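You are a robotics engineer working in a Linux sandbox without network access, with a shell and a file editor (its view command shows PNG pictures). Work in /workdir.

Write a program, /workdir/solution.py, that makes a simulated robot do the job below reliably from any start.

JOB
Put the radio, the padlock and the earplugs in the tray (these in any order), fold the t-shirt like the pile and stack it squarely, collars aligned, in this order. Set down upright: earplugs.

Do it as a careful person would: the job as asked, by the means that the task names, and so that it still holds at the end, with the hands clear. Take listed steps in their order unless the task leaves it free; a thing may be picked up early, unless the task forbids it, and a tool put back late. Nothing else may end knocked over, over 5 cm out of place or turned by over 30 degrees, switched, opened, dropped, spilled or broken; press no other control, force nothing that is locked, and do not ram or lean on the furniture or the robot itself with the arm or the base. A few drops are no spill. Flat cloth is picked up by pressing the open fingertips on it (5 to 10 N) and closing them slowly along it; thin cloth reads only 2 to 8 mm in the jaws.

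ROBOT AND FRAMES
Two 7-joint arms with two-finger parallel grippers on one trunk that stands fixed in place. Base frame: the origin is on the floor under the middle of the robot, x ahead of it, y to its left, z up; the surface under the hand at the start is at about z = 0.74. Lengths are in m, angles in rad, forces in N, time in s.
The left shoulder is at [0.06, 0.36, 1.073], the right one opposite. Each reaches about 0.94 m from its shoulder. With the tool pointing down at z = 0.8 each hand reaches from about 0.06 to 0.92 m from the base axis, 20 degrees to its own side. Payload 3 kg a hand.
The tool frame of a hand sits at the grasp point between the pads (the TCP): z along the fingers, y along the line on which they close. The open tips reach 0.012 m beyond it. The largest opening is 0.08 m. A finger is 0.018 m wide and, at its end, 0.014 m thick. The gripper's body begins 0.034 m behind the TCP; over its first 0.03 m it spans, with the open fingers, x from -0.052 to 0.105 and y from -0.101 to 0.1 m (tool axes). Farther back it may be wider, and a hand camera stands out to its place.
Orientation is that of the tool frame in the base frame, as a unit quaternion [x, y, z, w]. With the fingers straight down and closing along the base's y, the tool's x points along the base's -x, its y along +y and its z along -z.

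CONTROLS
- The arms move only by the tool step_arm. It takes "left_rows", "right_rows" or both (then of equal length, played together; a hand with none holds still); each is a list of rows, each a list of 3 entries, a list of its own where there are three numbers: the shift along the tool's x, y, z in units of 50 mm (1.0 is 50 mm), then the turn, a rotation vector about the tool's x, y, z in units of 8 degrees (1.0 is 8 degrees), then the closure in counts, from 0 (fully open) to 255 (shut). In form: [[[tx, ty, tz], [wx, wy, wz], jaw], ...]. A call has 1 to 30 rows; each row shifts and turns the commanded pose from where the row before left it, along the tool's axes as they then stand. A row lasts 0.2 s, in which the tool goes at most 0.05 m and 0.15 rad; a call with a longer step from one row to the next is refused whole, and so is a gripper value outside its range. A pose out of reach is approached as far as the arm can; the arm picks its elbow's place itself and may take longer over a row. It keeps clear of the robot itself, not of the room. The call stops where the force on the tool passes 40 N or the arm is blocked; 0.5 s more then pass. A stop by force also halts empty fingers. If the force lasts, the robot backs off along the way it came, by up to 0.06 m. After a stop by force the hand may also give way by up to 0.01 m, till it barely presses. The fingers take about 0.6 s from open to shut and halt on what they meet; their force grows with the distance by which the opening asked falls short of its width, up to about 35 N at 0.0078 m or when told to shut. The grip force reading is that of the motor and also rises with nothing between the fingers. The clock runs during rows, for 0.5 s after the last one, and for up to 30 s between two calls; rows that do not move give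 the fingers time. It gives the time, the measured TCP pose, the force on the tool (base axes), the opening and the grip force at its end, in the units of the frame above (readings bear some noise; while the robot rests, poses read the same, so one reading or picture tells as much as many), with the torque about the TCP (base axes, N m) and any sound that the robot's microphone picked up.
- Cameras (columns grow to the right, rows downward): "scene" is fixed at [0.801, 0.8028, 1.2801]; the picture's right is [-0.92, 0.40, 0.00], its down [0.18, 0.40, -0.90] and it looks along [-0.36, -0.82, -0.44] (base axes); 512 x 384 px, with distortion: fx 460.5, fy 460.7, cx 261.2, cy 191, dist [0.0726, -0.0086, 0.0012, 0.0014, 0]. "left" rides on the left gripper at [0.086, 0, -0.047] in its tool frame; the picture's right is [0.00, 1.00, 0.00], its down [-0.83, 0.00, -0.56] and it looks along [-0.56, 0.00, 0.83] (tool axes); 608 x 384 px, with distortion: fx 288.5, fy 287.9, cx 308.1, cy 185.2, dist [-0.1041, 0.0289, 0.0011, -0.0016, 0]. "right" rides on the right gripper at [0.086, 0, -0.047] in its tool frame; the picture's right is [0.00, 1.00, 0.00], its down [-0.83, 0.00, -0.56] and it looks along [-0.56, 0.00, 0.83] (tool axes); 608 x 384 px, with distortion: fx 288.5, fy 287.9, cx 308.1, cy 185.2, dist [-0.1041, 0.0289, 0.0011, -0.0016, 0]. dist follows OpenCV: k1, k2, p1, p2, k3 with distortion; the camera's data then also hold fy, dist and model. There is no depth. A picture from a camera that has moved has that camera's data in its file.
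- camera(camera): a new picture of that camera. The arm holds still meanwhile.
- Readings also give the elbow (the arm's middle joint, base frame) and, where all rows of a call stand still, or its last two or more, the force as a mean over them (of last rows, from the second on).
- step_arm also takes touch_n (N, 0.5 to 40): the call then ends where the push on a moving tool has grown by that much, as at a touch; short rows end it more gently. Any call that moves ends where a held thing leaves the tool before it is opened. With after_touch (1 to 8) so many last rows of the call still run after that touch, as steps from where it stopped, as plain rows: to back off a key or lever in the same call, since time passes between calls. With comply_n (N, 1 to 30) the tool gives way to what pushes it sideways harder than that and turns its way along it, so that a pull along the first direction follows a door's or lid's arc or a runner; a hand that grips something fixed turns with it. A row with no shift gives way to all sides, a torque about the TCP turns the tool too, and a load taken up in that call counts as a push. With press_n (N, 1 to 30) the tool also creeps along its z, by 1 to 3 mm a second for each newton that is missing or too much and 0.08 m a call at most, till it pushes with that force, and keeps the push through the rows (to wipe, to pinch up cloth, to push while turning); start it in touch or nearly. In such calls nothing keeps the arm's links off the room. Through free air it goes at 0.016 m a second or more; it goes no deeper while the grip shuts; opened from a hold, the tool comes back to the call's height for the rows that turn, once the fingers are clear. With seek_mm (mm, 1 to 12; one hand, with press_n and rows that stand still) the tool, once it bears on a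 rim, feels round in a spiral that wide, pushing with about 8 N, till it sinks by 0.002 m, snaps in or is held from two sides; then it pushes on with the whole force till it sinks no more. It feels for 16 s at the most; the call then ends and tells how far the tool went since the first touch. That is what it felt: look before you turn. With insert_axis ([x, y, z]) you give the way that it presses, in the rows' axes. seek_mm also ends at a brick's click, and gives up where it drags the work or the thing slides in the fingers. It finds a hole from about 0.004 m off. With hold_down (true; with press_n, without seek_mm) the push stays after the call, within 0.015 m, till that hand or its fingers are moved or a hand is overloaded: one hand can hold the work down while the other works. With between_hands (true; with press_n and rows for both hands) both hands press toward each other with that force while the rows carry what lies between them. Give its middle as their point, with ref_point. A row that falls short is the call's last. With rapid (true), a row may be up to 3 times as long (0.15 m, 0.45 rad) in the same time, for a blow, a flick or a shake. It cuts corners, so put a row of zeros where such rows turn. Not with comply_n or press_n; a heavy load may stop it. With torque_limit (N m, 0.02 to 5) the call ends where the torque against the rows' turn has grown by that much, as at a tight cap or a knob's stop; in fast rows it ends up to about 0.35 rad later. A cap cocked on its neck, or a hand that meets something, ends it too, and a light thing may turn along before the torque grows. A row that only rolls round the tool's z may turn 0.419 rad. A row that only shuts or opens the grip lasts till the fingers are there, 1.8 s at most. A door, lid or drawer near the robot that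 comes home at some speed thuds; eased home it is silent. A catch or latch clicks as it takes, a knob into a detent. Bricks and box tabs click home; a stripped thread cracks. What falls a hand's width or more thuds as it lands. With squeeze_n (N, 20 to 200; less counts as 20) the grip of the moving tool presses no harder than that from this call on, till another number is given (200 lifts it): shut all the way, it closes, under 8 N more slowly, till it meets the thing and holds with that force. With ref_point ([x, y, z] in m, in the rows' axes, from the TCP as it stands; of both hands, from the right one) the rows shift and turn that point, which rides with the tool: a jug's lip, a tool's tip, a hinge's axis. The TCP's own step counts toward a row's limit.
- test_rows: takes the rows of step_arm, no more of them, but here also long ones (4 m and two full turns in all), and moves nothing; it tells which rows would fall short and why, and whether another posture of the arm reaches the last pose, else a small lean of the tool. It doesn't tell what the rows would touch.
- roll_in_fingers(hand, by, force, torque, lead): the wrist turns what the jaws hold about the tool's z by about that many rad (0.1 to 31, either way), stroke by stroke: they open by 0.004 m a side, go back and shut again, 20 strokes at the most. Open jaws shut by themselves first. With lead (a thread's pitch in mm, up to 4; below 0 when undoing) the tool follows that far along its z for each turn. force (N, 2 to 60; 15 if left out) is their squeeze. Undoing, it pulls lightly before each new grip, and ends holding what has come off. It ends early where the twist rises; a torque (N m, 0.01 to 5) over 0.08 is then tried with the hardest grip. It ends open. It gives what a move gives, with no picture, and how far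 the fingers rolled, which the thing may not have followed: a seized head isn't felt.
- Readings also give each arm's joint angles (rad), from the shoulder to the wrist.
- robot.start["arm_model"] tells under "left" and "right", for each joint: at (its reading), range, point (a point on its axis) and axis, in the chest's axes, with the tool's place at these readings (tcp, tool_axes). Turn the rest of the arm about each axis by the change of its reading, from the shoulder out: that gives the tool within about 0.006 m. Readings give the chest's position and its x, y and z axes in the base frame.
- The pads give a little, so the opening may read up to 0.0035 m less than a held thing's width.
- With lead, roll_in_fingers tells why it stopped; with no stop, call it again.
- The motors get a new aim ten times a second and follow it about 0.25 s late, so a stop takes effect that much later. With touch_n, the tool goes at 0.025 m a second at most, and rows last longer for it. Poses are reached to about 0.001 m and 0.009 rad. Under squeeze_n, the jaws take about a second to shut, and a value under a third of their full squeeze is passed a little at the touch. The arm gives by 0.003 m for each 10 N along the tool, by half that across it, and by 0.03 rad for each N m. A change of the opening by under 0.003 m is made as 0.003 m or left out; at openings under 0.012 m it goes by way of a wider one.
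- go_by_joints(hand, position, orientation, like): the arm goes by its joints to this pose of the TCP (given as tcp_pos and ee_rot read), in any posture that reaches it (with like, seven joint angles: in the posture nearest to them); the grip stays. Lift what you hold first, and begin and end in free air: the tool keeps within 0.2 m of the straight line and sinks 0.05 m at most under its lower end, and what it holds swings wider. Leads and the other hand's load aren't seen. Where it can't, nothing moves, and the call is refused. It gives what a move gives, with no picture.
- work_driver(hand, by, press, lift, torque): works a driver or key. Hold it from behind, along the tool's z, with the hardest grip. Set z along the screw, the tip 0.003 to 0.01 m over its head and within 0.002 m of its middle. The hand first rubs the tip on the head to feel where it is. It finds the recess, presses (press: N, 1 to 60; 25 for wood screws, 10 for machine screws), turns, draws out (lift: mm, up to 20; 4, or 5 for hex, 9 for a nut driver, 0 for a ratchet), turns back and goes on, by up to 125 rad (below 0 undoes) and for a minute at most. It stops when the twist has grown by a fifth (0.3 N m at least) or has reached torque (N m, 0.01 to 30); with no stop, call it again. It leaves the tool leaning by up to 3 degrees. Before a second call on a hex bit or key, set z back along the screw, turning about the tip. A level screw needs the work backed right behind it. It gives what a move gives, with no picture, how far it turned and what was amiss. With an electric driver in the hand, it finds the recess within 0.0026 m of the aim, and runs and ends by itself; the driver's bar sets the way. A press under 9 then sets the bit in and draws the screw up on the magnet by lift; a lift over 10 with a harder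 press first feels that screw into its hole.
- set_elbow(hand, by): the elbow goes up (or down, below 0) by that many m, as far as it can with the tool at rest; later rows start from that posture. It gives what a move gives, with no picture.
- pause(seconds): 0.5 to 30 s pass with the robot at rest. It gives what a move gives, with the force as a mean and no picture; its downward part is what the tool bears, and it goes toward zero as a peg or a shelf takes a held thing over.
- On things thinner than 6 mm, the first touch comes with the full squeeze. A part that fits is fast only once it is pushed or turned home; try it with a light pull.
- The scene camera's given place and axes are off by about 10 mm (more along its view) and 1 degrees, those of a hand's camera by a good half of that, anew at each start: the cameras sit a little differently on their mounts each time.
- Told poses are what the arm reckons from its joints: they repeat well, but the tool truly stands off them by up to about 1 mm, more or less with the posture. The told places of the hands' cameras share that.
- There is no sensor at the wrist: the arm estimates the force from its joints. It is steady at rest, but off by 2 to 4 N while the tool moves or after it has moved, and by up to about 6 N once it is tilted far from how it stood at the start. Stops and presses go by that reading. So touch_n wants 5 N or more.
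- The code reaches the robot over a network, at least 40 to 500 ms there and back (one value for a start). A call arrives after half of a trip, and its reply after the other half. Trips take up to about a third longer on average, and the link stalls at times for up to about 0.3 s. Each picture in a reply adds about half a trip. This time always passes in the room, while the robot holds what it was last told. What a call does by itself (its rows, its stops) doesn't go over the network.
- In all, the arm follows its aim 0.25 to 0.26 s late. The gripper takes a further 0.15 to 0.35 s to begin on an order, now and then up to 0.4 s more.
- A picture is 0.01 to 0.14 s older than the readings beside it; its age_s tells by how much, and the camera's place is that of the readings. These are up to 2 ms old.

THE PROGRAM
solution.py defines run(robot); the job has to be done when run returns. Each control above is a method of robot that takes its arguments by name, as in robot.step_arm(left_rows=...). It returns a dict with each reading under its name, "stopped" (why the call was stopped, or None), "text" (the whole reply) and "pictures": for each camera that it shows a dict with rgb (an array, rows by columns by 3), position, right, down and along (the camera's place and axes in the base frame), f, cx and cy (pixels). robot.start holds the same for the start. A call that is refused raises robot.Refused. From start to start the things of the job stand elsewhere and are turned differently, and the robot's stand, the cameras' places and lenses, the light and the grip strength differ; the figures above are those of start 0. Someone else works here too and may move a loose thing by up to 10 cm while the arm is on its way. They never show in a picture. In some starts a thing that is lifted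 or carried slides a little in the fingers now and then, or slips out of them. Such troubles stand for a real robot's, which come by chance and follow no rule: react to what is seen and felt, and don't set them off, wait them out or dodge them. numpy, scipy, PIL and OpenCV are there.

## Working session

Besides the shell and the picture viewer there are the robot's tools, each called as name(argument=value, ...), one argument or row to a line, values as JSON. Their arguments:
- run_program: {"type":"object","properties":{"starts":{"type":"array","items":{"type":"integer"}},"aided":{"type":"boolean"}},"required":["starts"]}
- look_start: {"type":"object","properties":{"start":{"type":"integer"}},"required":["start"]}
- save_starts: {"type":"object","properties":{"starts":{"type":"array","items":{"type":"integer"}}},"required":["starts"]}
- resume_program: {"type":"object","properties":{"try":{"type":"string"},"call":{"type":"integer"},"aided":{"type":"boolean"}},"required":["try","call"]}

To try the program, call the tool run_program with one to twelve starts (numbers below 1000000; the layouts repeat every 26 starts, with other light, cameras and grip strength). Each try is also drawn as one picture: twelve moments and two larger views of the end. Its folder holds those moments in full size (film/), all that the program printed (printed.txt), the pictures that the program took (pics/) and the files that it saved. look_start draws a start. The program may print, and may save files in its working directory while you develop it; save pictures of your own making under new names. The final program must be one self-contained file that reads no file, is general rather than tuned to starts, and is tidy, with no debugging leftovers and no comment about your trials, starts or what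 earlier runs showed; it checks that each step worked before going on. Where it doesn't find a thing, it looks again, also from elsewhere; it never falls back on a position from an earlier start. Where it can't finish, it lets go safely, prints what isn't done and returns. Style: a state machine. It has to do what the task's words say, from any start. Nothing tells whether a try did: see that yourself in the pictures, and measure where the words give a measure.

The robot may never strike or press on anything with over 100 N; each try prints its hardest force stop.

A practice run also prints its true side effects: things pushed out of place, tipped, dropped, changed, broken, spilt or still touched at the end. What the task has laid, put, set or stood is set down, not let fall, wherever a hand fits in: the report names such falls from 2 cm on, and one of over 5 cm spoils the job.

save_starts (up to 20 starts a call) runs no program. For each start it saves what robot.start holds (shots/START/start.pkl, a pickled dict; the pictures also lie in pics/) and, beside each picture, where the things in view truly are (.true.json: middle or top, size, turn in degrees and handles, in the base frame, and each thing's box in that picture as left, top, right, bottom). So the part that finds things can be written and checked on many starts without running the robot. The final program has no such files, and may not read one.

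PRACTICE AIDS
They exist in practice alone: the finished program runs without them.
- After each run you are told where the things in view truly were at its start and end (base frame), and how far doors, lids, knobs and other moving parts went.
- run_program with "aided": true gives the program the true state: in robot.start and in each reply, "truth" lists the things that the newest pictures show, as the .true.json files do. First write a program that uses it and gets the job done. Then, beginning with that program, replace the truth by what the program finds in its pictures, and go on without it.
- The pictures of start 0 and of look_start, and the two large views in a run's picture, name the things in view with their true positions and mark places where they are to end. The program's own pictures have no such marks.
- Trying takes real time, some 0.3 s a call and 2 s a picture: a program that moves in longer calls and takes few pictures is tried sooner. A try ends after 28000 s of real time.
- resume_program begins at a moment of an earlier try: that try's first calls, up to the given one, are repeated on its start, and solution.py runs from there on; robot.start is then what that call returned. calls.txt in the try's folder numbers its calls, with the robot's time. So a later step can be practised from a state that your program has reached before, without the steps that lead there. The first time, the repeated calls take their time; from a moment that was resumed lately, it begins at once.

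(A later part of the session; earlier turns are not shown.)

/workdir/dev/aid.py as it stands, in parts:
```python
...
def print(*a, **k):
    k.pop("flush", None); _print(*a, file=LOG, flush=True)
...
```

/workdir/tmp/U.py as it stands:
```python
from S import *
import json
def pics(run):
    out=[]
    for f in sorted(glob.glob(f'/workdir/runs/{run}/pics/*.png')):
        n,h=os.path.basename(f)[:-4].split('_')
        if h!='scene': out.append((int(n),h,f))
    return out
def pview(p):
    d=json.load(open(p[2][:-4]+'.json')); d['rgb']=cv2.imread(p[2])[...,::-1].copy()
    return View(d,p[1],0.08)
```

run_program(
  starts=[398202,698476,275347,626141,360773,687254,448665,694573,860846,639822,961760,294869],
  aided=false,
)

```text
start 398202: the program ran to its end; ended at 492 s after 229 calls; force stops 1, the hardest at 40 N; side effects: none; picture: runs/067_start398202/film.png
truly, at the start (base frame, m): radio middle [0.348, -0.288, 0.755], turned 147.0 degrees; shirt tray top [0.54, -0.4, 0.744], turned -90.0 degrees; padlock middle [0.351, -0.09, 0.75], turned 116.0 degrees; earplugs middle [0.404, 0.324, 0.762], turned -136.0 degrees; blue t-shirt middle [0.484, 0.048, 0.77], its own corners (two of the hem, then the upper outer ends) [[0.407, 0.071, 0.742], [0.472, 0.019, 0.744], [0.47, -0.038, 0.741], [0.432, 0.139, 0.741]], the middle of its top edge [0.583, 0.02, 0.749], 18% lying open; tray middle [0.54, -0.4, 0.76], turned -90.0 degrees; folded blue t-shirt middle [0.601, 0.466, 0.771], turned -88.0 degrees
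truly, at the end (base frame, m): radio middle [0.575, -0.409, 0.759], turned 180.0 degrees; shirt tray top [0.54, -0.4, 0.744], turned -90.0 degrees; padlock middle [0.492, -0.434, 0.754], turned 90.0 degrees; earplugs middle [0.495, -0.382, 0.766], turned 89.0 degrees; blue t-shirt middle [0.61, 0.477, 0.794], its own corners (two of the hem, then the upper outer ends) [[0.722, 0.533, 0.798], [0.731, 0.438, 0.791], [0.643, 0.484, 0.795], [0.563, 0.552, 0.794]], the middle of its top edge [0.728, 0.474, 0.792], 27% lying open; folded blue t-shirt middle [0.614, 0.477, 0.771], turned -85.0 degrees; tray middle [0.54, -0.4, 0.76], turned -90.0 degrees; folded blue t-shirt middle [0.619, 0.477, 0.75], turned -87.0 degrees; licence key case middle [0.47, 0.657, 0.748], turned 3.0 degrees
truly, parts that move: brown mailer right inner wall turns from 90 (shut) to 0 (open) degrees: -0 at the start, -0 to -0 on the way, -0 at the end; brown mailer right wall top turns from 90 (shut) to 0 (open) degrees: -0 at the start, -0 to -0 on the way, -0 at the end
Done.

start 698476: the program ran to its end; ended at 506 s after 235 calls; force stops 1, the hardest at 40 N; side effects: none; picture: runs/067_start698476/film.png
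truly, at the start (base frame, m): radio middle [0.348, -0.288, 0.755], turned 147.0 degrees; shirt tray top [0.54, -0.4, 0.744], turned -90.0 degrees; padlock middle [0.351, -0.09, 0.75], turned 116.0 degrees; earplugs middle [0.404, 0.324, 0.762], turned -136.0 degrees; blue t-shirt middle [0.484, 0.048, 0.77], its own corners (two of the hem, then the upper outer ends) [[0.407, 0.071, 0.742], [0.472, 0.02, 0.744], [0.47, -0.037, 0.741], [0.432, 0.139, 0.741]], the middle of its top edge [0.583, 0.02, 0.749], 18% lying open; tray middle [0.54, -0.4, 0.76], turned -90.0 degrees
truly, at the end (base frame, m): radio middle [0.576, -0.407, 0.759], turned -179.0 degrees; shirt tray top [0.54, -0.4, 0.744], turned -90.0 degrees; padlock middle [0.494, -0.432, 0.754], turned 90.0 degrees; earplugs middle [0.495, -0.382, 0.766], turned 88.0 degrees; blue t-shirt middle [0.597, 0.477, 0.795], its own corners (two of the hem, then the upper outer ends) [[0.716, 0.518, 0.791], [0.688, 0.461, 0.797], [0.624, 0.429, 0.795], [0.582, 0.545, 0.801]], the middle of its top edge [0.711, 0.507, 0.792], 28% lying open; folded blue t-shirt middle [0.606, 0.473, 0.771], turned -85.0 degrees; tray middle [0.54, -0.4, 0.76], turned -90.0 degrees; folded blue t-shirt middle [0.611, 0.475, 0.75], turned -86.0 degrees; licence key case middle [0.47, 0.657, 0.748], turned 3.0 degrees
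truly, parts that move: brown mailer right inner wall turns from 90 (shut) to 0 (open) degrees: -0 at the start, -0 to -0 on the way, -0 at the end; brown mailer right wall top turns from 90 (shut) to 0 (open) degrees: -0 at the start, -0 to -0 on the way, -0 at the end
Done.

start 275347: the program ran to its end; ended at 420 s after 224 calls; force stops 0; side effects: none; picture: runs/067_start275347/film.png
truly, at the start (base frame, m): radio middle [0.529, 0.037, 0.755], turned 14.0 degrees; shirt tray top [0.69, -0.35, 0.744], turned -90.0 degrees; padlock middle [0.51, -0.205, 0.75], turned -68.0 degrees; earplugs middle [0.557, 0.245, 0.762], turned 102.0 degrees; blue t-shirt middle [0.701, 0.033, 0.77], its own corners (two of the hem, then the upper outer ends) [[0.62, 0.04, 0.742], [0.694, 0.003, 0.744], [0.703, -0.053, 0.741], [0.631, 0.112, 0.741]], the middle of its top edge [0.802, 0.026, 0.749], 18% lying open; folded blue t-shirt middle [0.657, 0.434, 0.771], turned -75.0 degrees; folded blue t-shirt middle [0.667, 0.447, 0.75], turned -78.0 degrees; tray middle [0.69, -0.35, 0.76], turned -90.0 degrees
truly, at the end (base frame, m): radio middle [0.733, -0.363, 0.759], turned 0.0 degrees; shirt tray top [0.69, -0.35, 0.744], turned -90.0 degrees; padlock middle [0.646, -0.387, 0.754], turned -90.0 degrees; earplugs middle [0.648, -0.335, 0.766], turned -33.0 degrees; blue t-shirt middle [0.673, 0.448, 0.793], its own corners (two of the hem, then the upper outer ends) [[0.791, 0.529, 0.788], [0.789, 0.407, 0.79], [0.689, 0.39, 0.797], [0.698, 0.508, 0.789]], the middle of its top edge [0.785, 0.463, 0.788], 29% lying open; folded blue t-shirt middle [0.685, 0.446, 0.771], turned -82.0 degrees; folded blue t-shirt middle [0.687, 0.449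, 0.75], turned -83.0 degrees; tray middle [0.69, -0.35, 0.76], turned -90.0 degrees
truly, parts that move: brown mailer right inner wall turns from 90 (shut) to 0 (open) degrees: -0 at the start, -0 to -0 on the way, -0 at the end; brown mailer right wall top turns from 90 (shut) to 0 (open) degrees: -0 at the start, -0 to -0 on the way, -0 at the end; brown mailer right front ear turns from 90 (shut) to 0 (open) degrees: -0 at the start, -0 to -0 on the way, -0 at the end
Done.

start 626141: the program ran to its end; ended at 771 s after 432 calls; force stops 1, the hardest at 40 N; side effects: none; picture: runs/067_start626141/film.png
truly, at the start (base frame, m): radio middle [0.457, -0.486, 0.755], turned -180.0 degrees; shirt tray top [0.69, -0.65, 0.744], turned -90.0 degrees; padlock middle [0.575, -0.361, 0.75], turned 135.0 degrees; earplugs middle [0.562, -0.021, 0.762], turned 49.0 degrees; blue t-shirt middle [0.667, -0.166, 0.77], its own corners (two of the hem, then the upper outer ends) [[0.601, -0.119, 0.742], [0.646, -0.188, 0.744], [0.625, -0.241, 0.741], [0.647, -0.063, 0.741]], the middle of its top edge [0.75, -0.224, 0.749], 18% lying open
truly, at the end (base frame, m): radio middle [0.73, -0.661, 0.759], turned 180.0 degrees; shirt tray top [0.69, -0.65, 0.744], turned -90.0 degrees; padlock middle [0.645, -0.691, 0.754], turned 0.0 degrees; earplugs middle [0.647, -0.622, 0.766], turned 46.0 degrees; blue t-shirt middle [0.687, 0.245, 0.794], its own corners (two of the hem, then the upper outer ends) [[0.816, 0.28, 0.795], [0.804, 0.202, 0.795], [0.714, 0.187, 0.79], [0.694, 0.322, 0.791]], the middle of its top edge [0.798, 0.243, 0.791], 28% lying open; folded blue t-shirt middle [0.692, 0.241, 0.771], turned -92.0 degrees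; folded blue t-shirt middle [0.693, 0.237, 0.75], turned -94.0 degrees; licence key case middle [0.62, 0.407, 0.748], turned 3.0 degrees
truly, parts that move: brown mailer right inner wall turns from 90 (shut) to 0 (open) degrees: -0 at the start, -0 to -0 on the way, -0 at the end; brown mailer right front ear turns from 90 (shut) to 0 (open) degrees: -0 at the start, -0 to -0 on the way, -0 at the end; brown mailer right wall top turns from 90 (shut) to 0 (open) degrees: -0 at the start, -0 to -0 on the way, -0 at the end; brown mailer right outer wall turns from 90 (shut) to 0 (open) degrees: -0 at the start, -0 to -0 on the way, -0 at the end; brown mailer right back ear turns from 90 (shut) to 0 (open) degrees: 0 at the start, 0 to 0 on the way, 0 at the end; brown mailer front wall turns from 90 (shut) to 0 (open) degrees: 0 at the start, 0 to 0 on the way, 0 at the end; brown mailer back wall turns from 90 (shut) to 0 (open) degrees: -0 at the start, -0 to -0 on the way, -0 at the end
line_up: the pile does not show as it should
line_up: the pile does not show as it should
open_out: the cloth did not arrive (stopped in row 5 (left hand): the force on the tool passed its limit at 40 N (the readings are from after the stop); the commanded pose is now the measured one)
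line_up: the pile does not show as it should
return_pile: the pile does not show as it should
Done.

start 360773: the program ran to its end; ended at 401 s after 232 calls; force stops 1, the hardest at 40 N; side effects: none; picture: runs/067_start360773/film.png
truly, at the start (base frame, m): radio middle [0.529, -0.473, 0.755], turned 171.0 degrees; shirt tray top [0.69, -0.5, 0.744], turned -90.0 degrees; padlock middle [0.513, -0.255, 0.75], turned -119.0 degrees; earplugs middle [0.503, -0.081, 0.762], turned -6.0 degrees; blue t-shirt middle [0.723, -0.01, 0.77], its own corners (two of the hem, then the upper outer ends) [[0.647, 0.014, 0.742], [0.711, -0.038, 0.744], [0.707, -0.095, 0.741], [0.672, 0.082, 0.741]], the middle of its top edge [0.821, -0.039, 0.749], 18% lying open
truly, at the end (base frame, m): radio middle [0.728, -0.508, 0.759], turned 180.0 degrees; shirt tray top [0.69, -0.5, 0.744], turned -90.0 degrees; padlock middle [0.642, -0.532, 0.754], turned -90.0 degrees; earplugs middle [0.644, -0.477, 0.766], turned 42.0 degrees; blue t-shirt middle [0.609, 0.373, 0.794], its own corners (two of the hem, then the upper outer ends) [[0.7, 0.469, 0.796], [0.716, 0.368, 0.794], [0.654, 0.341, 0.794], [0.583, 0.409, 0.799]], the middle of its top edge [0.718, 0.413, 0.789], 27% lying open; folded blue t-shirt middle [0.615, 0.371, 0.771], turned -68.0 degrees; folded blue t-shirt middle [0.616, 0.369, 0.75], turned -69.0 degrees; licence key case middle [0.62, 0.557, 0.748], turned 3.0 degrees; tray middle [0.69, -0.5, 0.76], turned -90.0 degrees; bus coupler middle [0.505, 0.557, 0.748], turned -2.0 degrees
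truly, parts that move: brown mailer right inner wall turns from 90 (shut) to 0 (open) degrees: -0 at the start, -0 to -0 on the way, -0 at the end; brown mailer right wall top turns from 90 (shut) to 0 (open) degrees: -0 at the start, -0 to -0 on the way, -0 at the end
pick_item: the fingers did not get the earplugs
Done.

start 687254: the program ran to its end; ended at 404 s after 222 calls; force stops 1, the hardest at 40 N; side effects: none; picture: runs/067_start687254/film.png
truly, at the start (base frame, m): radio middle [0.422, -0.382, 0.755], turned -107.0 degrees; shirt tray top [0.64, -0.35, 0.744], turned -90.0 degrees; padlock middle [0.47, -0.137, 0.75], turned 53.0 degrees; earplugs middle [0.512, 0.279, 0.762], turned -117.0 degrees; blue t-shirt middle [0.688, 0.041, 0.77], its own corners (two of the hem, then the upper outer ends) [[0.607, 0.046, 0.742], [0.682, 0.011, 0.744], [0.692, -0.045, 0.741], [0.616, 0.118, 0.741]], the middle of its top edge [0.79, 0.036, 0.749], 18% lying open; tray middle [0.64, -0.35, 0.76], turned -90.0 degrees
truly, at the end (base frame, m): radio middle [0.66, -0.379, 0.759], turned -90.0 degrees; shirt tray top [0.64, -0.35, 0.744], turned -90.0 degrees; padlock middle [0.684, -0.305, 0.754], turned -179.0 degrees; earplugs middle [0.604, -0.295, 0.766], turned -72.0 degrees; blue t-shirt middle [0.707, 0.533, 0.795], its own corners (two of the hem, then the upper outer ends) [[0.817, 0.561, 0.788], [0.77, 0.465, 0.788], [0.741, 0.509, 0.792], [0.717, 0.56, 0.789]], the middle of its top edge [0.827, 0.534, 0.783], 28% lying open; folded blue t-shirt middle [0.717, 0.525, 0.771], turned -94.0 degrees; folded blue t-shirt middle [0.718, 0.519, 0.75], turned -95.0 degrees; tray middle [0.64, -0.35, 0.76], turned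 -90.0 degrees; licence key case middle [0.57, 0.707, 0.748], turned 3.0 degrees
truly, parts that move: brown mailer right inner wall turns from 90 (shut) to 0 (open) degrees: -0 at the start, -0 to -0 on the way, -0 at the end; brown mailer right wall top turns from 90 (shut) to 0 (open) degrees: -0 at the start, -0 to -0 on the way, -0 at the end; brown mailer right front ear turns from 90 (shut) to 0 (open) degrees: -0 at the start, -0 to -0 on the way, -0 at the end; brown mailer right outer wall turns from 90 (shut) to 0 (open) degrees: -0 at the start, -0 to -0 on the way, -0 at the end
Done.

start 448665: the program ran to its end; ended at 429 s after 216 calls; force stops 0; side effects: none; picture: runs/067_start448665/film.png
truly, at the start (base frame, m): radio middle [0.457, -0.486, 0.755], turned -180.0 degrees; shirt tray top [0.69, -0.65, 0.744], turned -90.0 degrees; padlock middle [0.575, -0.361, 0.75], turned 135.0 degrees; earplugs middle [0.562, -0.021, 0.762], turned 49.0 degrees; blue t-shirt middle [0.667, -0.166, 0.77], its own corners (two of the hem, then the upper outer ends) [[0.601, -0.119, 0.742], [0.646, -0.188, 0.744], [0.625, -0.241, 0.741], [0.647, -0.063, 0.741]], the middle of its top edge [0.75, -0.224, 0.749], 18% lying open; tray middle [0.69, -0.65, 0.76], turned -90.0 degrees
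truly, at the end (base frame, m): radio middle [0.728, -0.655, 0.759], turned 180.0 degrees; earplugs middle [0.643, -0.627, 0.766], turned 4.0 degrees; blue t-shirt middle [0.684, 0.232, 0.793], its own corners (two of the hem, then the upper outer ends) [[0.812, 0.263, 0.794], [0.779, 0.176, 0.802], [0.728, 0.195, 0.795], [0.688, 0.24, 0.794]], the middle of its top edge [0.799, 0.244, 0.797], 29% lying open; folded blue t-shirt middle [0.694, 0.228, 0.771], turned -90.0 degrees; folded blue t-shirt middle [0.696, 0.226, 0.75], turned -93.0 degrees; licence key case middle [0.62, 0.407, 0.748], turned 3.0 degrees
truly, parts that move: brown mailer right inner wall turns from 90 (shut) to 0 (open) degrees: -0 at the start, -0 to -0 on the way, -0 at the end; brown mailer right front ear turns from 90 (shut) to 0 (open) degrees: -0 at the start, -0 to -0 on the way, -0 at the end; brown mailer right wall top turns from 90 (shut) to 0 (open) degrees: -0 at the start, -0 to -0 on the way, -0 at the end; brown mailer right outer wall turns from 90 (shut) to 0 (open) degrees: -0 at the start, -0 to -0 on the way, -0 at the end; brown mailer right back ear turns from 90 (shut) to 0 (open) degrees: 0 at the start, 0 to 0 on the way, 0 at the end
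pick_item: the fingers did not get the padlock
Done.

start 694573: the program ran to its end; ended at 411 s after 220 calls; force stops 0; side effects: none; picture: runs/067_start694573/film.png
truly, at the start (base frame, m): radio middle [0.457, -0.486, 0.755], turned -180.0 degrees; shirt tray top [0.69, -0.65, 0.744], turned -90.0 degrees; padlock middle [0.575, -0.361, 0.75], turned 135.0 degrees; earplugs middle [0.562, -0.021, 0.762], turned 49.0 degrees; blue t-shirt middle [0.667, -0.166, 0.77], its own corners (two of the hem, then the upper outer ends) [[0.601, -0.119, 0.742], [0.646, -0.188, 0.744], [0.625, -0.241, 0.741], [0.647, -0.063, 0.741]], the middle of its top edge [0.75, -0.224, 0.749], 18% lying open; tray middle [0.69, -0.65, 0.76], turned -90.0 degrees; folded blue t-shirt middle [0.685, 0.224, 0.771], turned -92.0 degrees
truly, at the end (base frame, m): radio middle [0.731, -0.655, 0.759], turned -180.0 degrees; shirt tray top [0.69, -0.65, 0.744], turned -90.0 degrees; padlock middle [0.645, -0.684, 0.754], turned 91.0 degrees; earplugs middle [0.646, -0.632, 0.766], turned 5.0 degrees; blue t-shirt middle [0.691, 0.23, 0.793], its own corners (two of the hem, then the upper outer ends) [[0.816, 0.273, 0.794], [0.805, 0.179, 0.791], [0.713, 0.215, 0.792], [0.693, 0.304, 0.798]], the middle of its top edge [0.798, 0.217, 0.788], 29% lying open; folded blue t-shirt middle [0.695, 0.23, 0.771], turned -91.0 degrees; folded blue t-shirt middle [0.697, 0.228, 0.75], turned -93.0 degrees; licence key case middle [0.62, 0.407, 0.748], turned 3.0 degrees
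truly, parts that move: brown mailer right inner wall turns from 90 (shut) to 0 (open) degrees: -0 at the start, -0 to -0 on the way, -0 at the end; brown mailer right front ear turns from 90 (shut) to 0 (open) degrees: -0 at the start, -0 to -0 on the way, -0 at the end; brown mailer right wall top turns from 90 (shut) to 0 (open) degrees: -0 at the start, -0 to -0 on the way, -0 at the end; brown mailer right outer wall turns from 90 (shut) to 0 (open) degrees: -0 at the start, -0 to -0 on the way, -0 at the end; brown mailer right back ear turns from 90 (shut) to 0 (open) degrees: 0 at the start, 0 to 0 on the way, 0 at the end
place_item: the padlock did not arrive
Done.

start 860846: the program ran to its end; ended at 445 s after 234 calls; force stops 1, the hardest at 40 N; side effects: none; picture: runs/067_start860846/film.png
truly, at the start (base frame, m): radio middle [0.348, -0.288, 0.755], turned 147.0 degrees; shirt tray top [0.54, -0.4, 0.744], turned -90.0 degrees; padlock middle [0.351, -0.09, 0.75], turned 116.0 degrees; earplugs middle [0.404, 0.324, 0.762], turned -136.0 degrees; blue t-shirt middle [0.484, 0.048, 0.77], its own corners (two of the hem, then the upper outer ends) [[0.407, 0.071, 0.742], [0.472, 0.02, 0.744], [0.47, -0.037, 0.741], [0.432, 0.139, 0.741]], the middle of its top edge [0.583, 0.02, 0.749], 18% lying open; tray middle [0.54, -0.4, 0.76], turned -90.0 degrees; folded blue t-shirt middle [0.601, 0.466, 0.771], turned -88.0 degrees
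truly, at the end (base frame, m): radio middle [0.576, -0.408, 0.759], turned 180.0 degrees; shirt tray top [0.54, -0.4, 0.744], turned -90.0 degrees; padlock middle [0.494, -0.433, 0.754], turned 91.0 degrees; earplugs middle [0.497, -0.383, 0.766], turned 89.0 degrees; blue t-shirt middle [0.605, 0.479, 0.793], its own corners (two of the hem, then the upper outer ends) [[0.729, 0.52, 0.79], [0.699, 0.443, 0.795], [0.632, 0.462, 0.8], [0.602, 0.538, 0.79]], the middle of its top edge [0.722, 0.498, 0.789], 28% lying open; folded blue t-shirt middle [0.611, 0.475, 0.771], turned -85.0 degrees; tray middle [0.54, -0.4, 0.76], turned -90.0 degrees; folded blue t-shirt middle [0.616, 0.476, 0.75], turned -86.0 degrees; licence key case middle [0.47, 0.657, 0.748], turned 3.0 degrees
truly, parts that move: brown mailer right inner wall turns from 90 (shut) to 0 (open) degrees: -0 at the start, -0 to -0 on the way, -0 at the end
Done.

start 639822: the program ran to its end; ended at 439 s after 215 calls; force stops 0; side effects: none; picture: runs/067_start639822/film.png
truly, at the start (base frame, m): radio middle [0.491, -0.381, 0.755], turned 120.0 degrees; shirt tray top [0.69, -0.35, 0.744], turned -90.0 degrees; padlock middle [0.533, -0.142, 0.75], turned 52.0 degrees; earplugs middle [0.508, 0.223, 0.762], turned 171.0 degrees; blue t-shirt middle [0.686, 0.159, 0.77], its own corners (two of the hem, then the upper outer ends) [[0.608, 0.175, 0.742], [0.676, 0.129, 0.744], [0.678, 0.072, 0.741], [0.627, 0.245, 0.741]], the middle of its top edge [0.786, 0.139, 0.749], 18% lying open; tray middle [0.69, -0.35, 0.76], turned -90.0 degrees; folded blue t-shirt middle [0.723, 0.525, 0.771], turned -100.0 degrees; folded blue t-shirt middle [0.732, 0.52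, 0.75], turned -103.0 degrees
truly, at the end (base frame, m): radio middle [0.709, -0.378, 0.759], turned 91.0 degrees; shirt tray top [0.69, -0.35, 0.744], turned -90.0 degrees; padlock middle [0.736, -0.306, 0.754], turned -180.0 degrees; earplugs middle [0.655, -0.292, 0.766], turned 80.0 degrees; blue t-shirt middle [0.713, 0.546, 0.795], its own corners (two of the hem, then the upper outer ends) [[0.844, 0.562, 0.797], [0.805, 0.5, 0.796], [0.757, 0.498, 0.802], [0.705, 0.619, 0.794]], the middle of its top edge [0.825, 0.533, 0.79], 27% lying open; folded blue t-shirt middle [0.721, 0.537, 0.771], turned -97.0 degrees; folded blue t-shirt middle [0.722, 0.529, 0.75], turned -98.0 degrees; tray middle [0.69, -0.35, 0.76], turned -90.0 degrees; licence key case middle [0.62, 0.707, 0.748], turned 3.0 degrees
truly, parts that move: brown mailer right inner wall turns from 90 (shut) to 0 (open) degrees: -0 at the start, -0 to -0 on the way, -0 at the end; brown mailer right wall top turns from 90 (shut) to 0 (open) degrees: -0 at the start, -0 to -0 on the way, -0 at the end; brown mailer right front ear turns from 90 (shut) to 0 (open) degrees: -0 at the start, -0 to -0 on the way, -0 at the end
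Done.

start 961760: the program ran to its end; ended at 406 s after 211 calls; force stops 0; side effects: none; picture: runs/067_start961760/film.png
truly, at the start (base frame, m): radio middle [0.488, -0.524, 0.755], turned -125.0 degrees; shirt tray top [0.69, -0.45, 0.744], turned -90.0 degrees; padlock middle [0.461, -0.162, 0.75], turned 41.0 degrees; earplugs middle [0.456, 0.154, 0.762], turned 17.0 degrees; blue t-shirt middle [0.647, -0.019, 0.77], its own corners (two of the hem, then the upper outer ends) [[0.568, -0.033, 0.742], [0.649, -0.05, 0.744], [0.672, -0.102, 0.741], [0.56, 0.039, 0.741]], the middle of its top edge [0.748, 0.0, 0.749], 18% lying open; tray middle [0.69, -0.45, 0.76], turned -90.0 degrees; folded blue t-shirt middle [0.637, 0.309, 0.771], turned -94.0 degrees; folded blue t-shirt middle [0.646, 0.308, 0.75], turned -96.0 degrees
truly, at the end (base frame, m): radio middle [0.731, -0.463, 0.759], turned 0.0 degrees; shirt tray top [0.69, -0.45, 0.744], turned -90.0 degrees; padlock middle [0.645, -0.486, 0.754], turned 0.0 degrees; earplugs middle [0.645, -0.39, 0.766], turned -119.0 degrees; blue t-shirt middle [0.641, 0.317, 0.794], its own corners (two of the hem, then the upper outer ends) [[0.773, 0.355, 0.797], [0.758, 0.261, 0.791], [0.647, 0.298, 0.796], [0.645, 0.332, 0.787]], the middle of its top edge [0.752, 0.312, 0.789], 29% lying open; folded blue t-shirt middle [0.646, 0.313, 0.771], turned -92.0 degrees; folded blue t-shirt middle [0.647, 0.309, 0.75], turned -93.0 degrees; tray middle [0.69, -0.45, 0.76], turned -90.0 degrees
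truly, parts that move: brown mailer right inner wall turns from 90 (shut) to 0 (open) degrees: -0 at the start, -0 to -0 on the way, -0 at the end
Done.

start 294869: the program ran to its end; ended at 684 s after 376 calls; force stops 1, the hardest at 40 N; side effects: none; picture: runs/067_start294869/film.png
truly, at the start (base frame, m): radio middle [0.468, -0.342, 0.755], turned 10.0 degrees; shirt tray top [0.64, -0.4, 0.744], turned -90.0 degrees; padlock middle [0.548, -0.109, 0.75], turned 139.0 degrees; earplugs middle [0.391, 0.427, 0.762], turned 59.0 degrees; blue t-shirt middle [0.594, 0.023, 0.77], its own corners (two of the hem, then the upper outer ends) [[0.515, 0.009, 0.742], [0.596, -0.008, 0.744], [0.62, -0.06, 0.741], [0.506, 0.08, 0.741]], the middle of its top edge [0.694, 0.043, 0.749], 17% lying open; tray middle [0.64, -0.4, 0.76], turned -90.0 degrees; folded blue t-shirt middle [0.623, 0.425, 0.771], turned -78.0 degrees; folded blue t-shirt middle [0.633, 0.437, 0.75], turned -80.0 degrees
truly, at the end (base frame, m): radio middle [0.679, -0.408, 0.759], turned 0.0 degrees; shirt tray top [0.64, -0.4, 0.744], turned -90.0 degrees; padlock middle [0.594, -0.442, 0.754], turned -180.0 degrees; earplugs middle [0.595, -0.34, 0.766], turned 103.0 degrees; blue t-shirt middle [0.633, 0.44, 0.793], its own corners (two of the hem, then the upper outer ends) [[0.756, 0.497, 0.79], [0.741, 0.424, 0.79], [0.681, 0.406, 0.786], [0.605, 0.5, 0.791]], the middle of its top edge [0.741, 0.463, 0.79], 29% lying open; folded blue t-shirt middle [0.64, 0.435, 0.771], turned -82.0 degrees; folded blue t-shirt middle [0.643, 0.439, 0.75], turned -83.0 degrees; tray middle [0.64, -0.4, 0.76], turned -90.0 degrees; licence key case middle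 [0.57, 0.657, 0.748], turned 3.0 degrees
truly, parts that move: brown mailer right inner wall turns from 90 (shut) to 0 (open) degrees: -0 at the start, -0 to -0 on the way, -0 at the end; brown mailer right wall top turns from 90 (shut) to 0 (open) degrees: -0 at the start, -0 to -0 on the way, -0 at the end; brown mailer right outer wall turns from 90 (shut) to 0 (open) degrees: -0 at the start, -0 to -0 on the way, -0 at the end; brown mailer right front ear turns from 90 (shut) to 0 (open) degrees: -0 at the start, -0 to -0 on the way, -0 at the end
shake_out: the fingers took no cloth
shake_out: the fingers took no cloth
shake_out: the fingers took no cloth
Done.
```

```bash
cd /workdir; ls -d runs/067_*; export PYTHONPATH=$PYTHONPATH:tmp; timeout 25 python3 -c "
from U import *
import glob
ims=[];lab=[]
for r in sorted(glob.glob('runs/067_start*')):
    p=pics(r)
    print(r,p[-1])
    f=sorted(glob.glob(r+'/pics/*.png'))[-1]
    import cv2
    ims.append(cv2.imread(f));lab.append(r[-6:])
import numpy as np
ims=[cv2.putText(cv2.resize(i,(608,384)),l,(5,25),0,0.8,(0,0,255),2) for i,l in zip(ims,lab)]
cv2.imwrite('tmp/a.png',np.vstack([np.hstack(ims[k:k+3]) for k in range(0,12,3)]))
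"
```

```text
runs/067_start275347
runs/067_start294869
runs/067_start360773
runs/067_start398202
runs/067_start448665
runs/067_start626141
runs/067_start639822
runs/067_start687254
runs/067_start694573
runs/067_start698476
runs/067_start860846
runs/067_start961760Traceback (most recent call last):
  File "<string>", line 7, in <module>
    print(r,p[-1])
            ~^^^^
IndexError: list index out of range
```

View /workdir/tmp/a.png

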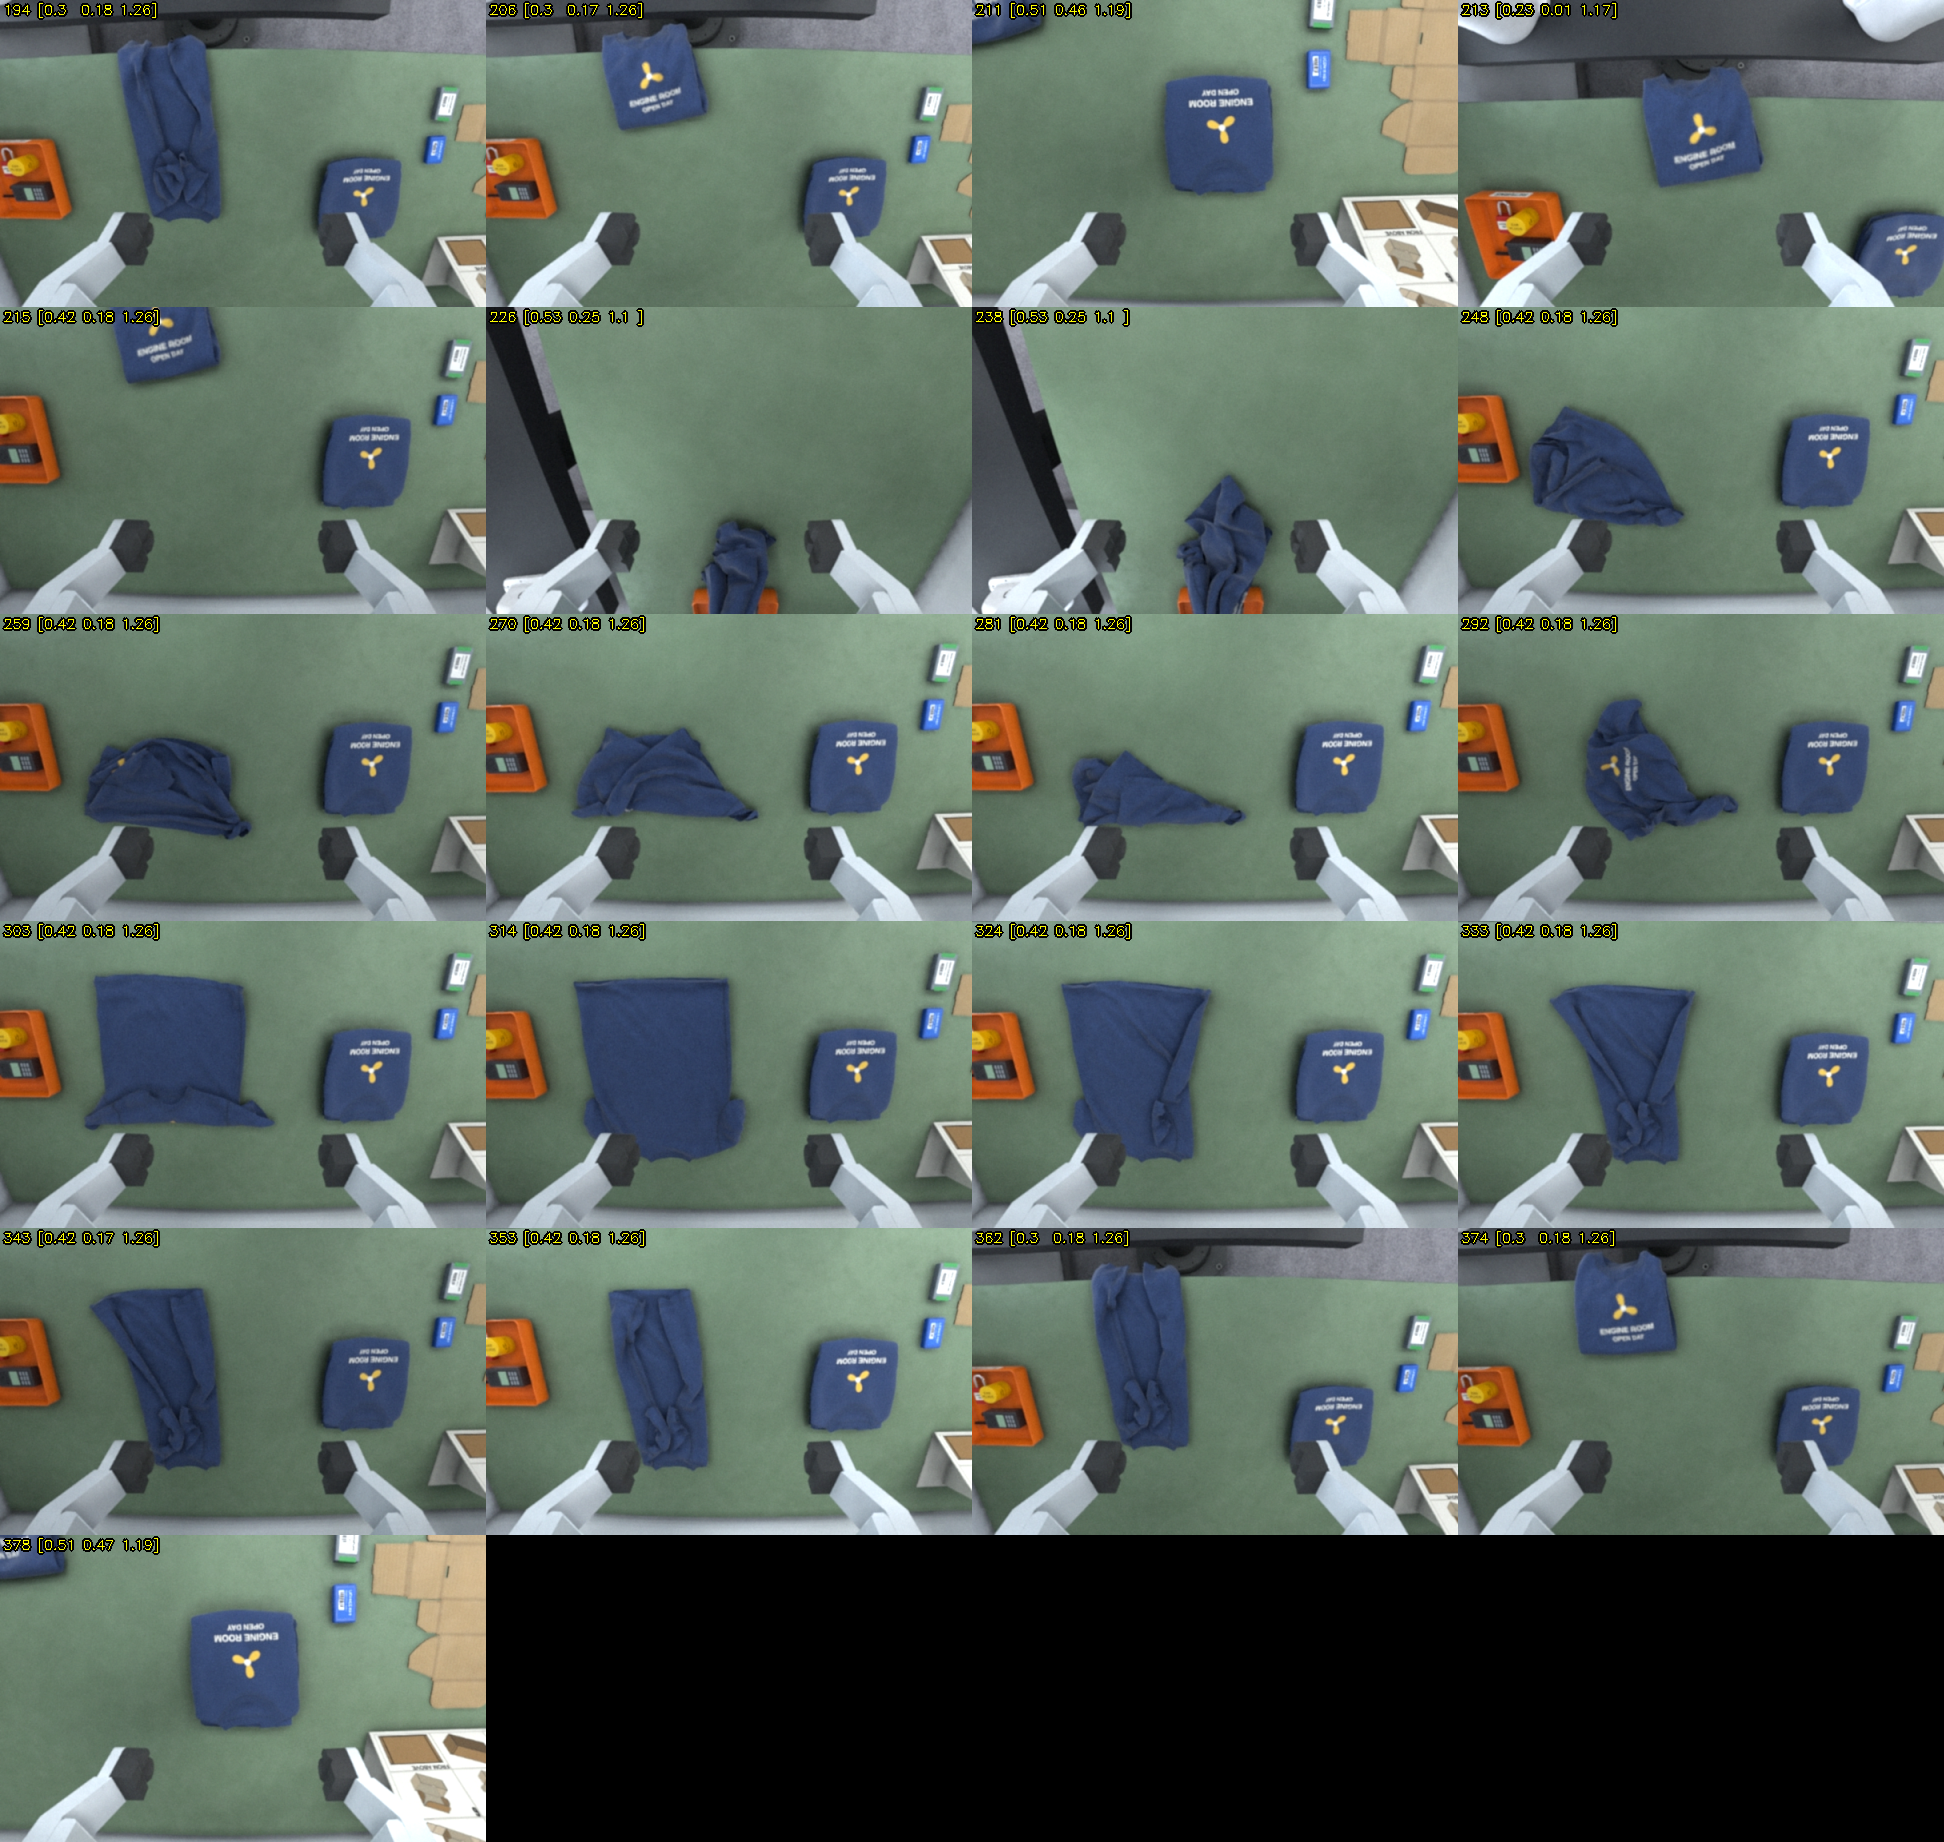

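View /workdir/runs/067_start448665/film.png

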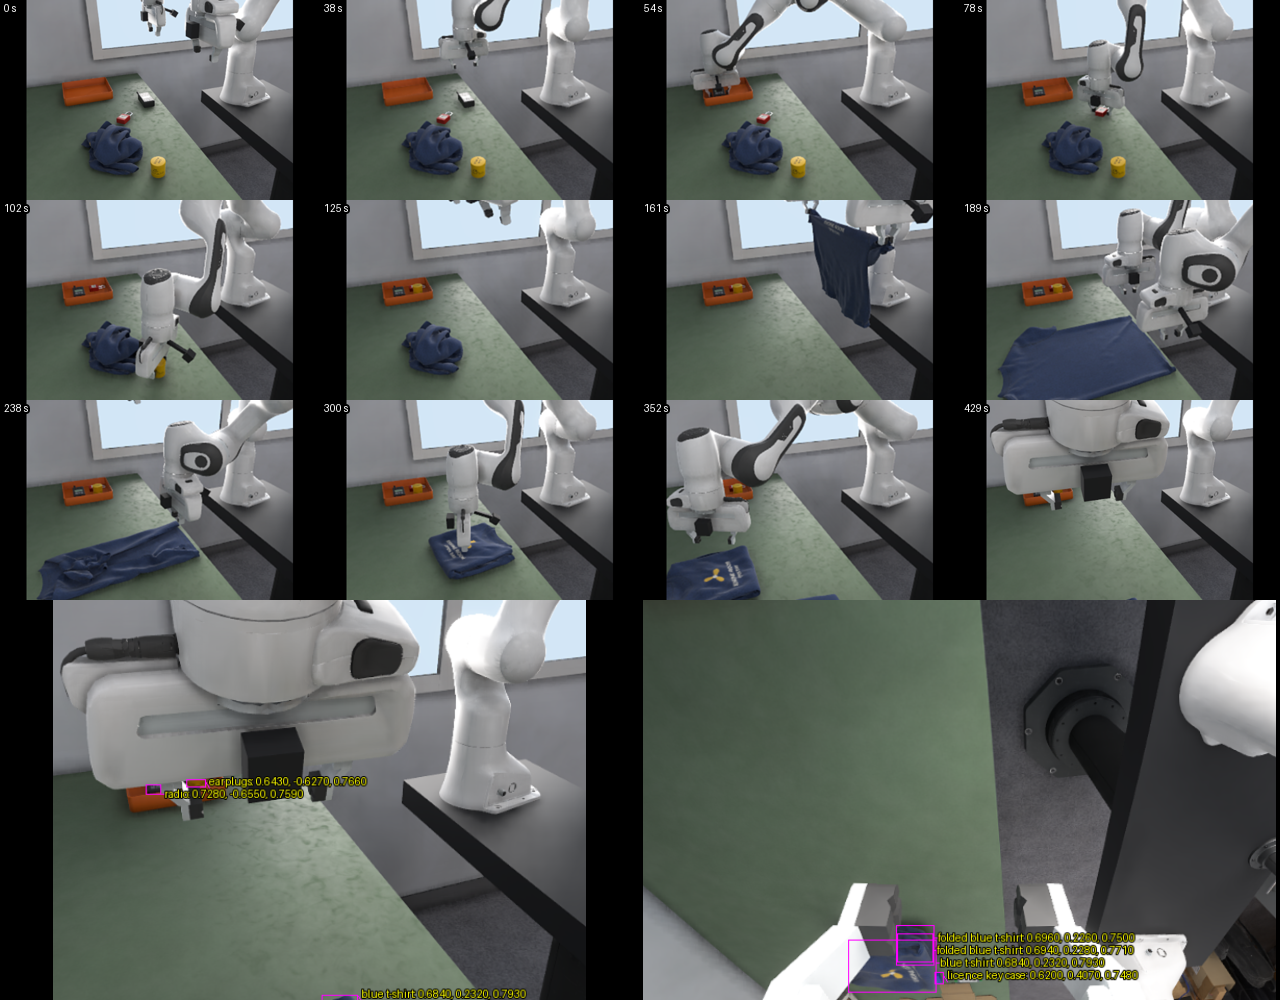

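```bash
cd /workdir; timeout 25 python3 -c "
import glob,cv2,numpy as np
ims=[]
for r in sorted(glob.glob('runs/067_start*')):
    f=sorted(glob.glob(r+'/pics/*.png'))[-1]; print(f)
    ims.append(cv2.putText(cv2.resize(cv2.imread(f),(608,384)),r[-6:],(5,25),0,0.8,(0,0,255),2))
cv2.imwrite('tmp/end067.png',np.vstack([np.hstack(ims[k:k+3]) for k in range(0,12,3)]))
fs=sorted(glob.glob('runs/067_start448665/pics/*.png'))[-24:]
ims=[cv2.putText(cv2.resize(cv2.imread(f),(456,288)),f.split('/')[-1],(5,20),0,0.6,(0,0,255),2) for f in fs]
cv2.imwrite('tmp/end067b.png',np.vstack([np.hstack(ims[k:k+4]) for k in range(0,24,4)]))
"
```

```text
runs/067_start275347/pics/261_left.png
runs/067_start294869/pics/422_left.png
runs/067_start360773/pics/270_left.png
runs/067_start398202/pics/269_left.png
runs/067_start448665/pics/255_left.png
runs/067_start626141/pics/482_left.png
runs/067_start639822/pics/255_left.png
runs/067_start687254/pics/259_left.png
runs/067_start694573/pics/259_left.png
runs/067_start698476/pics/275_left.png
runs/067_start860846/pics/273_left.png
runs/067_start961760/pics/248_left.png
```

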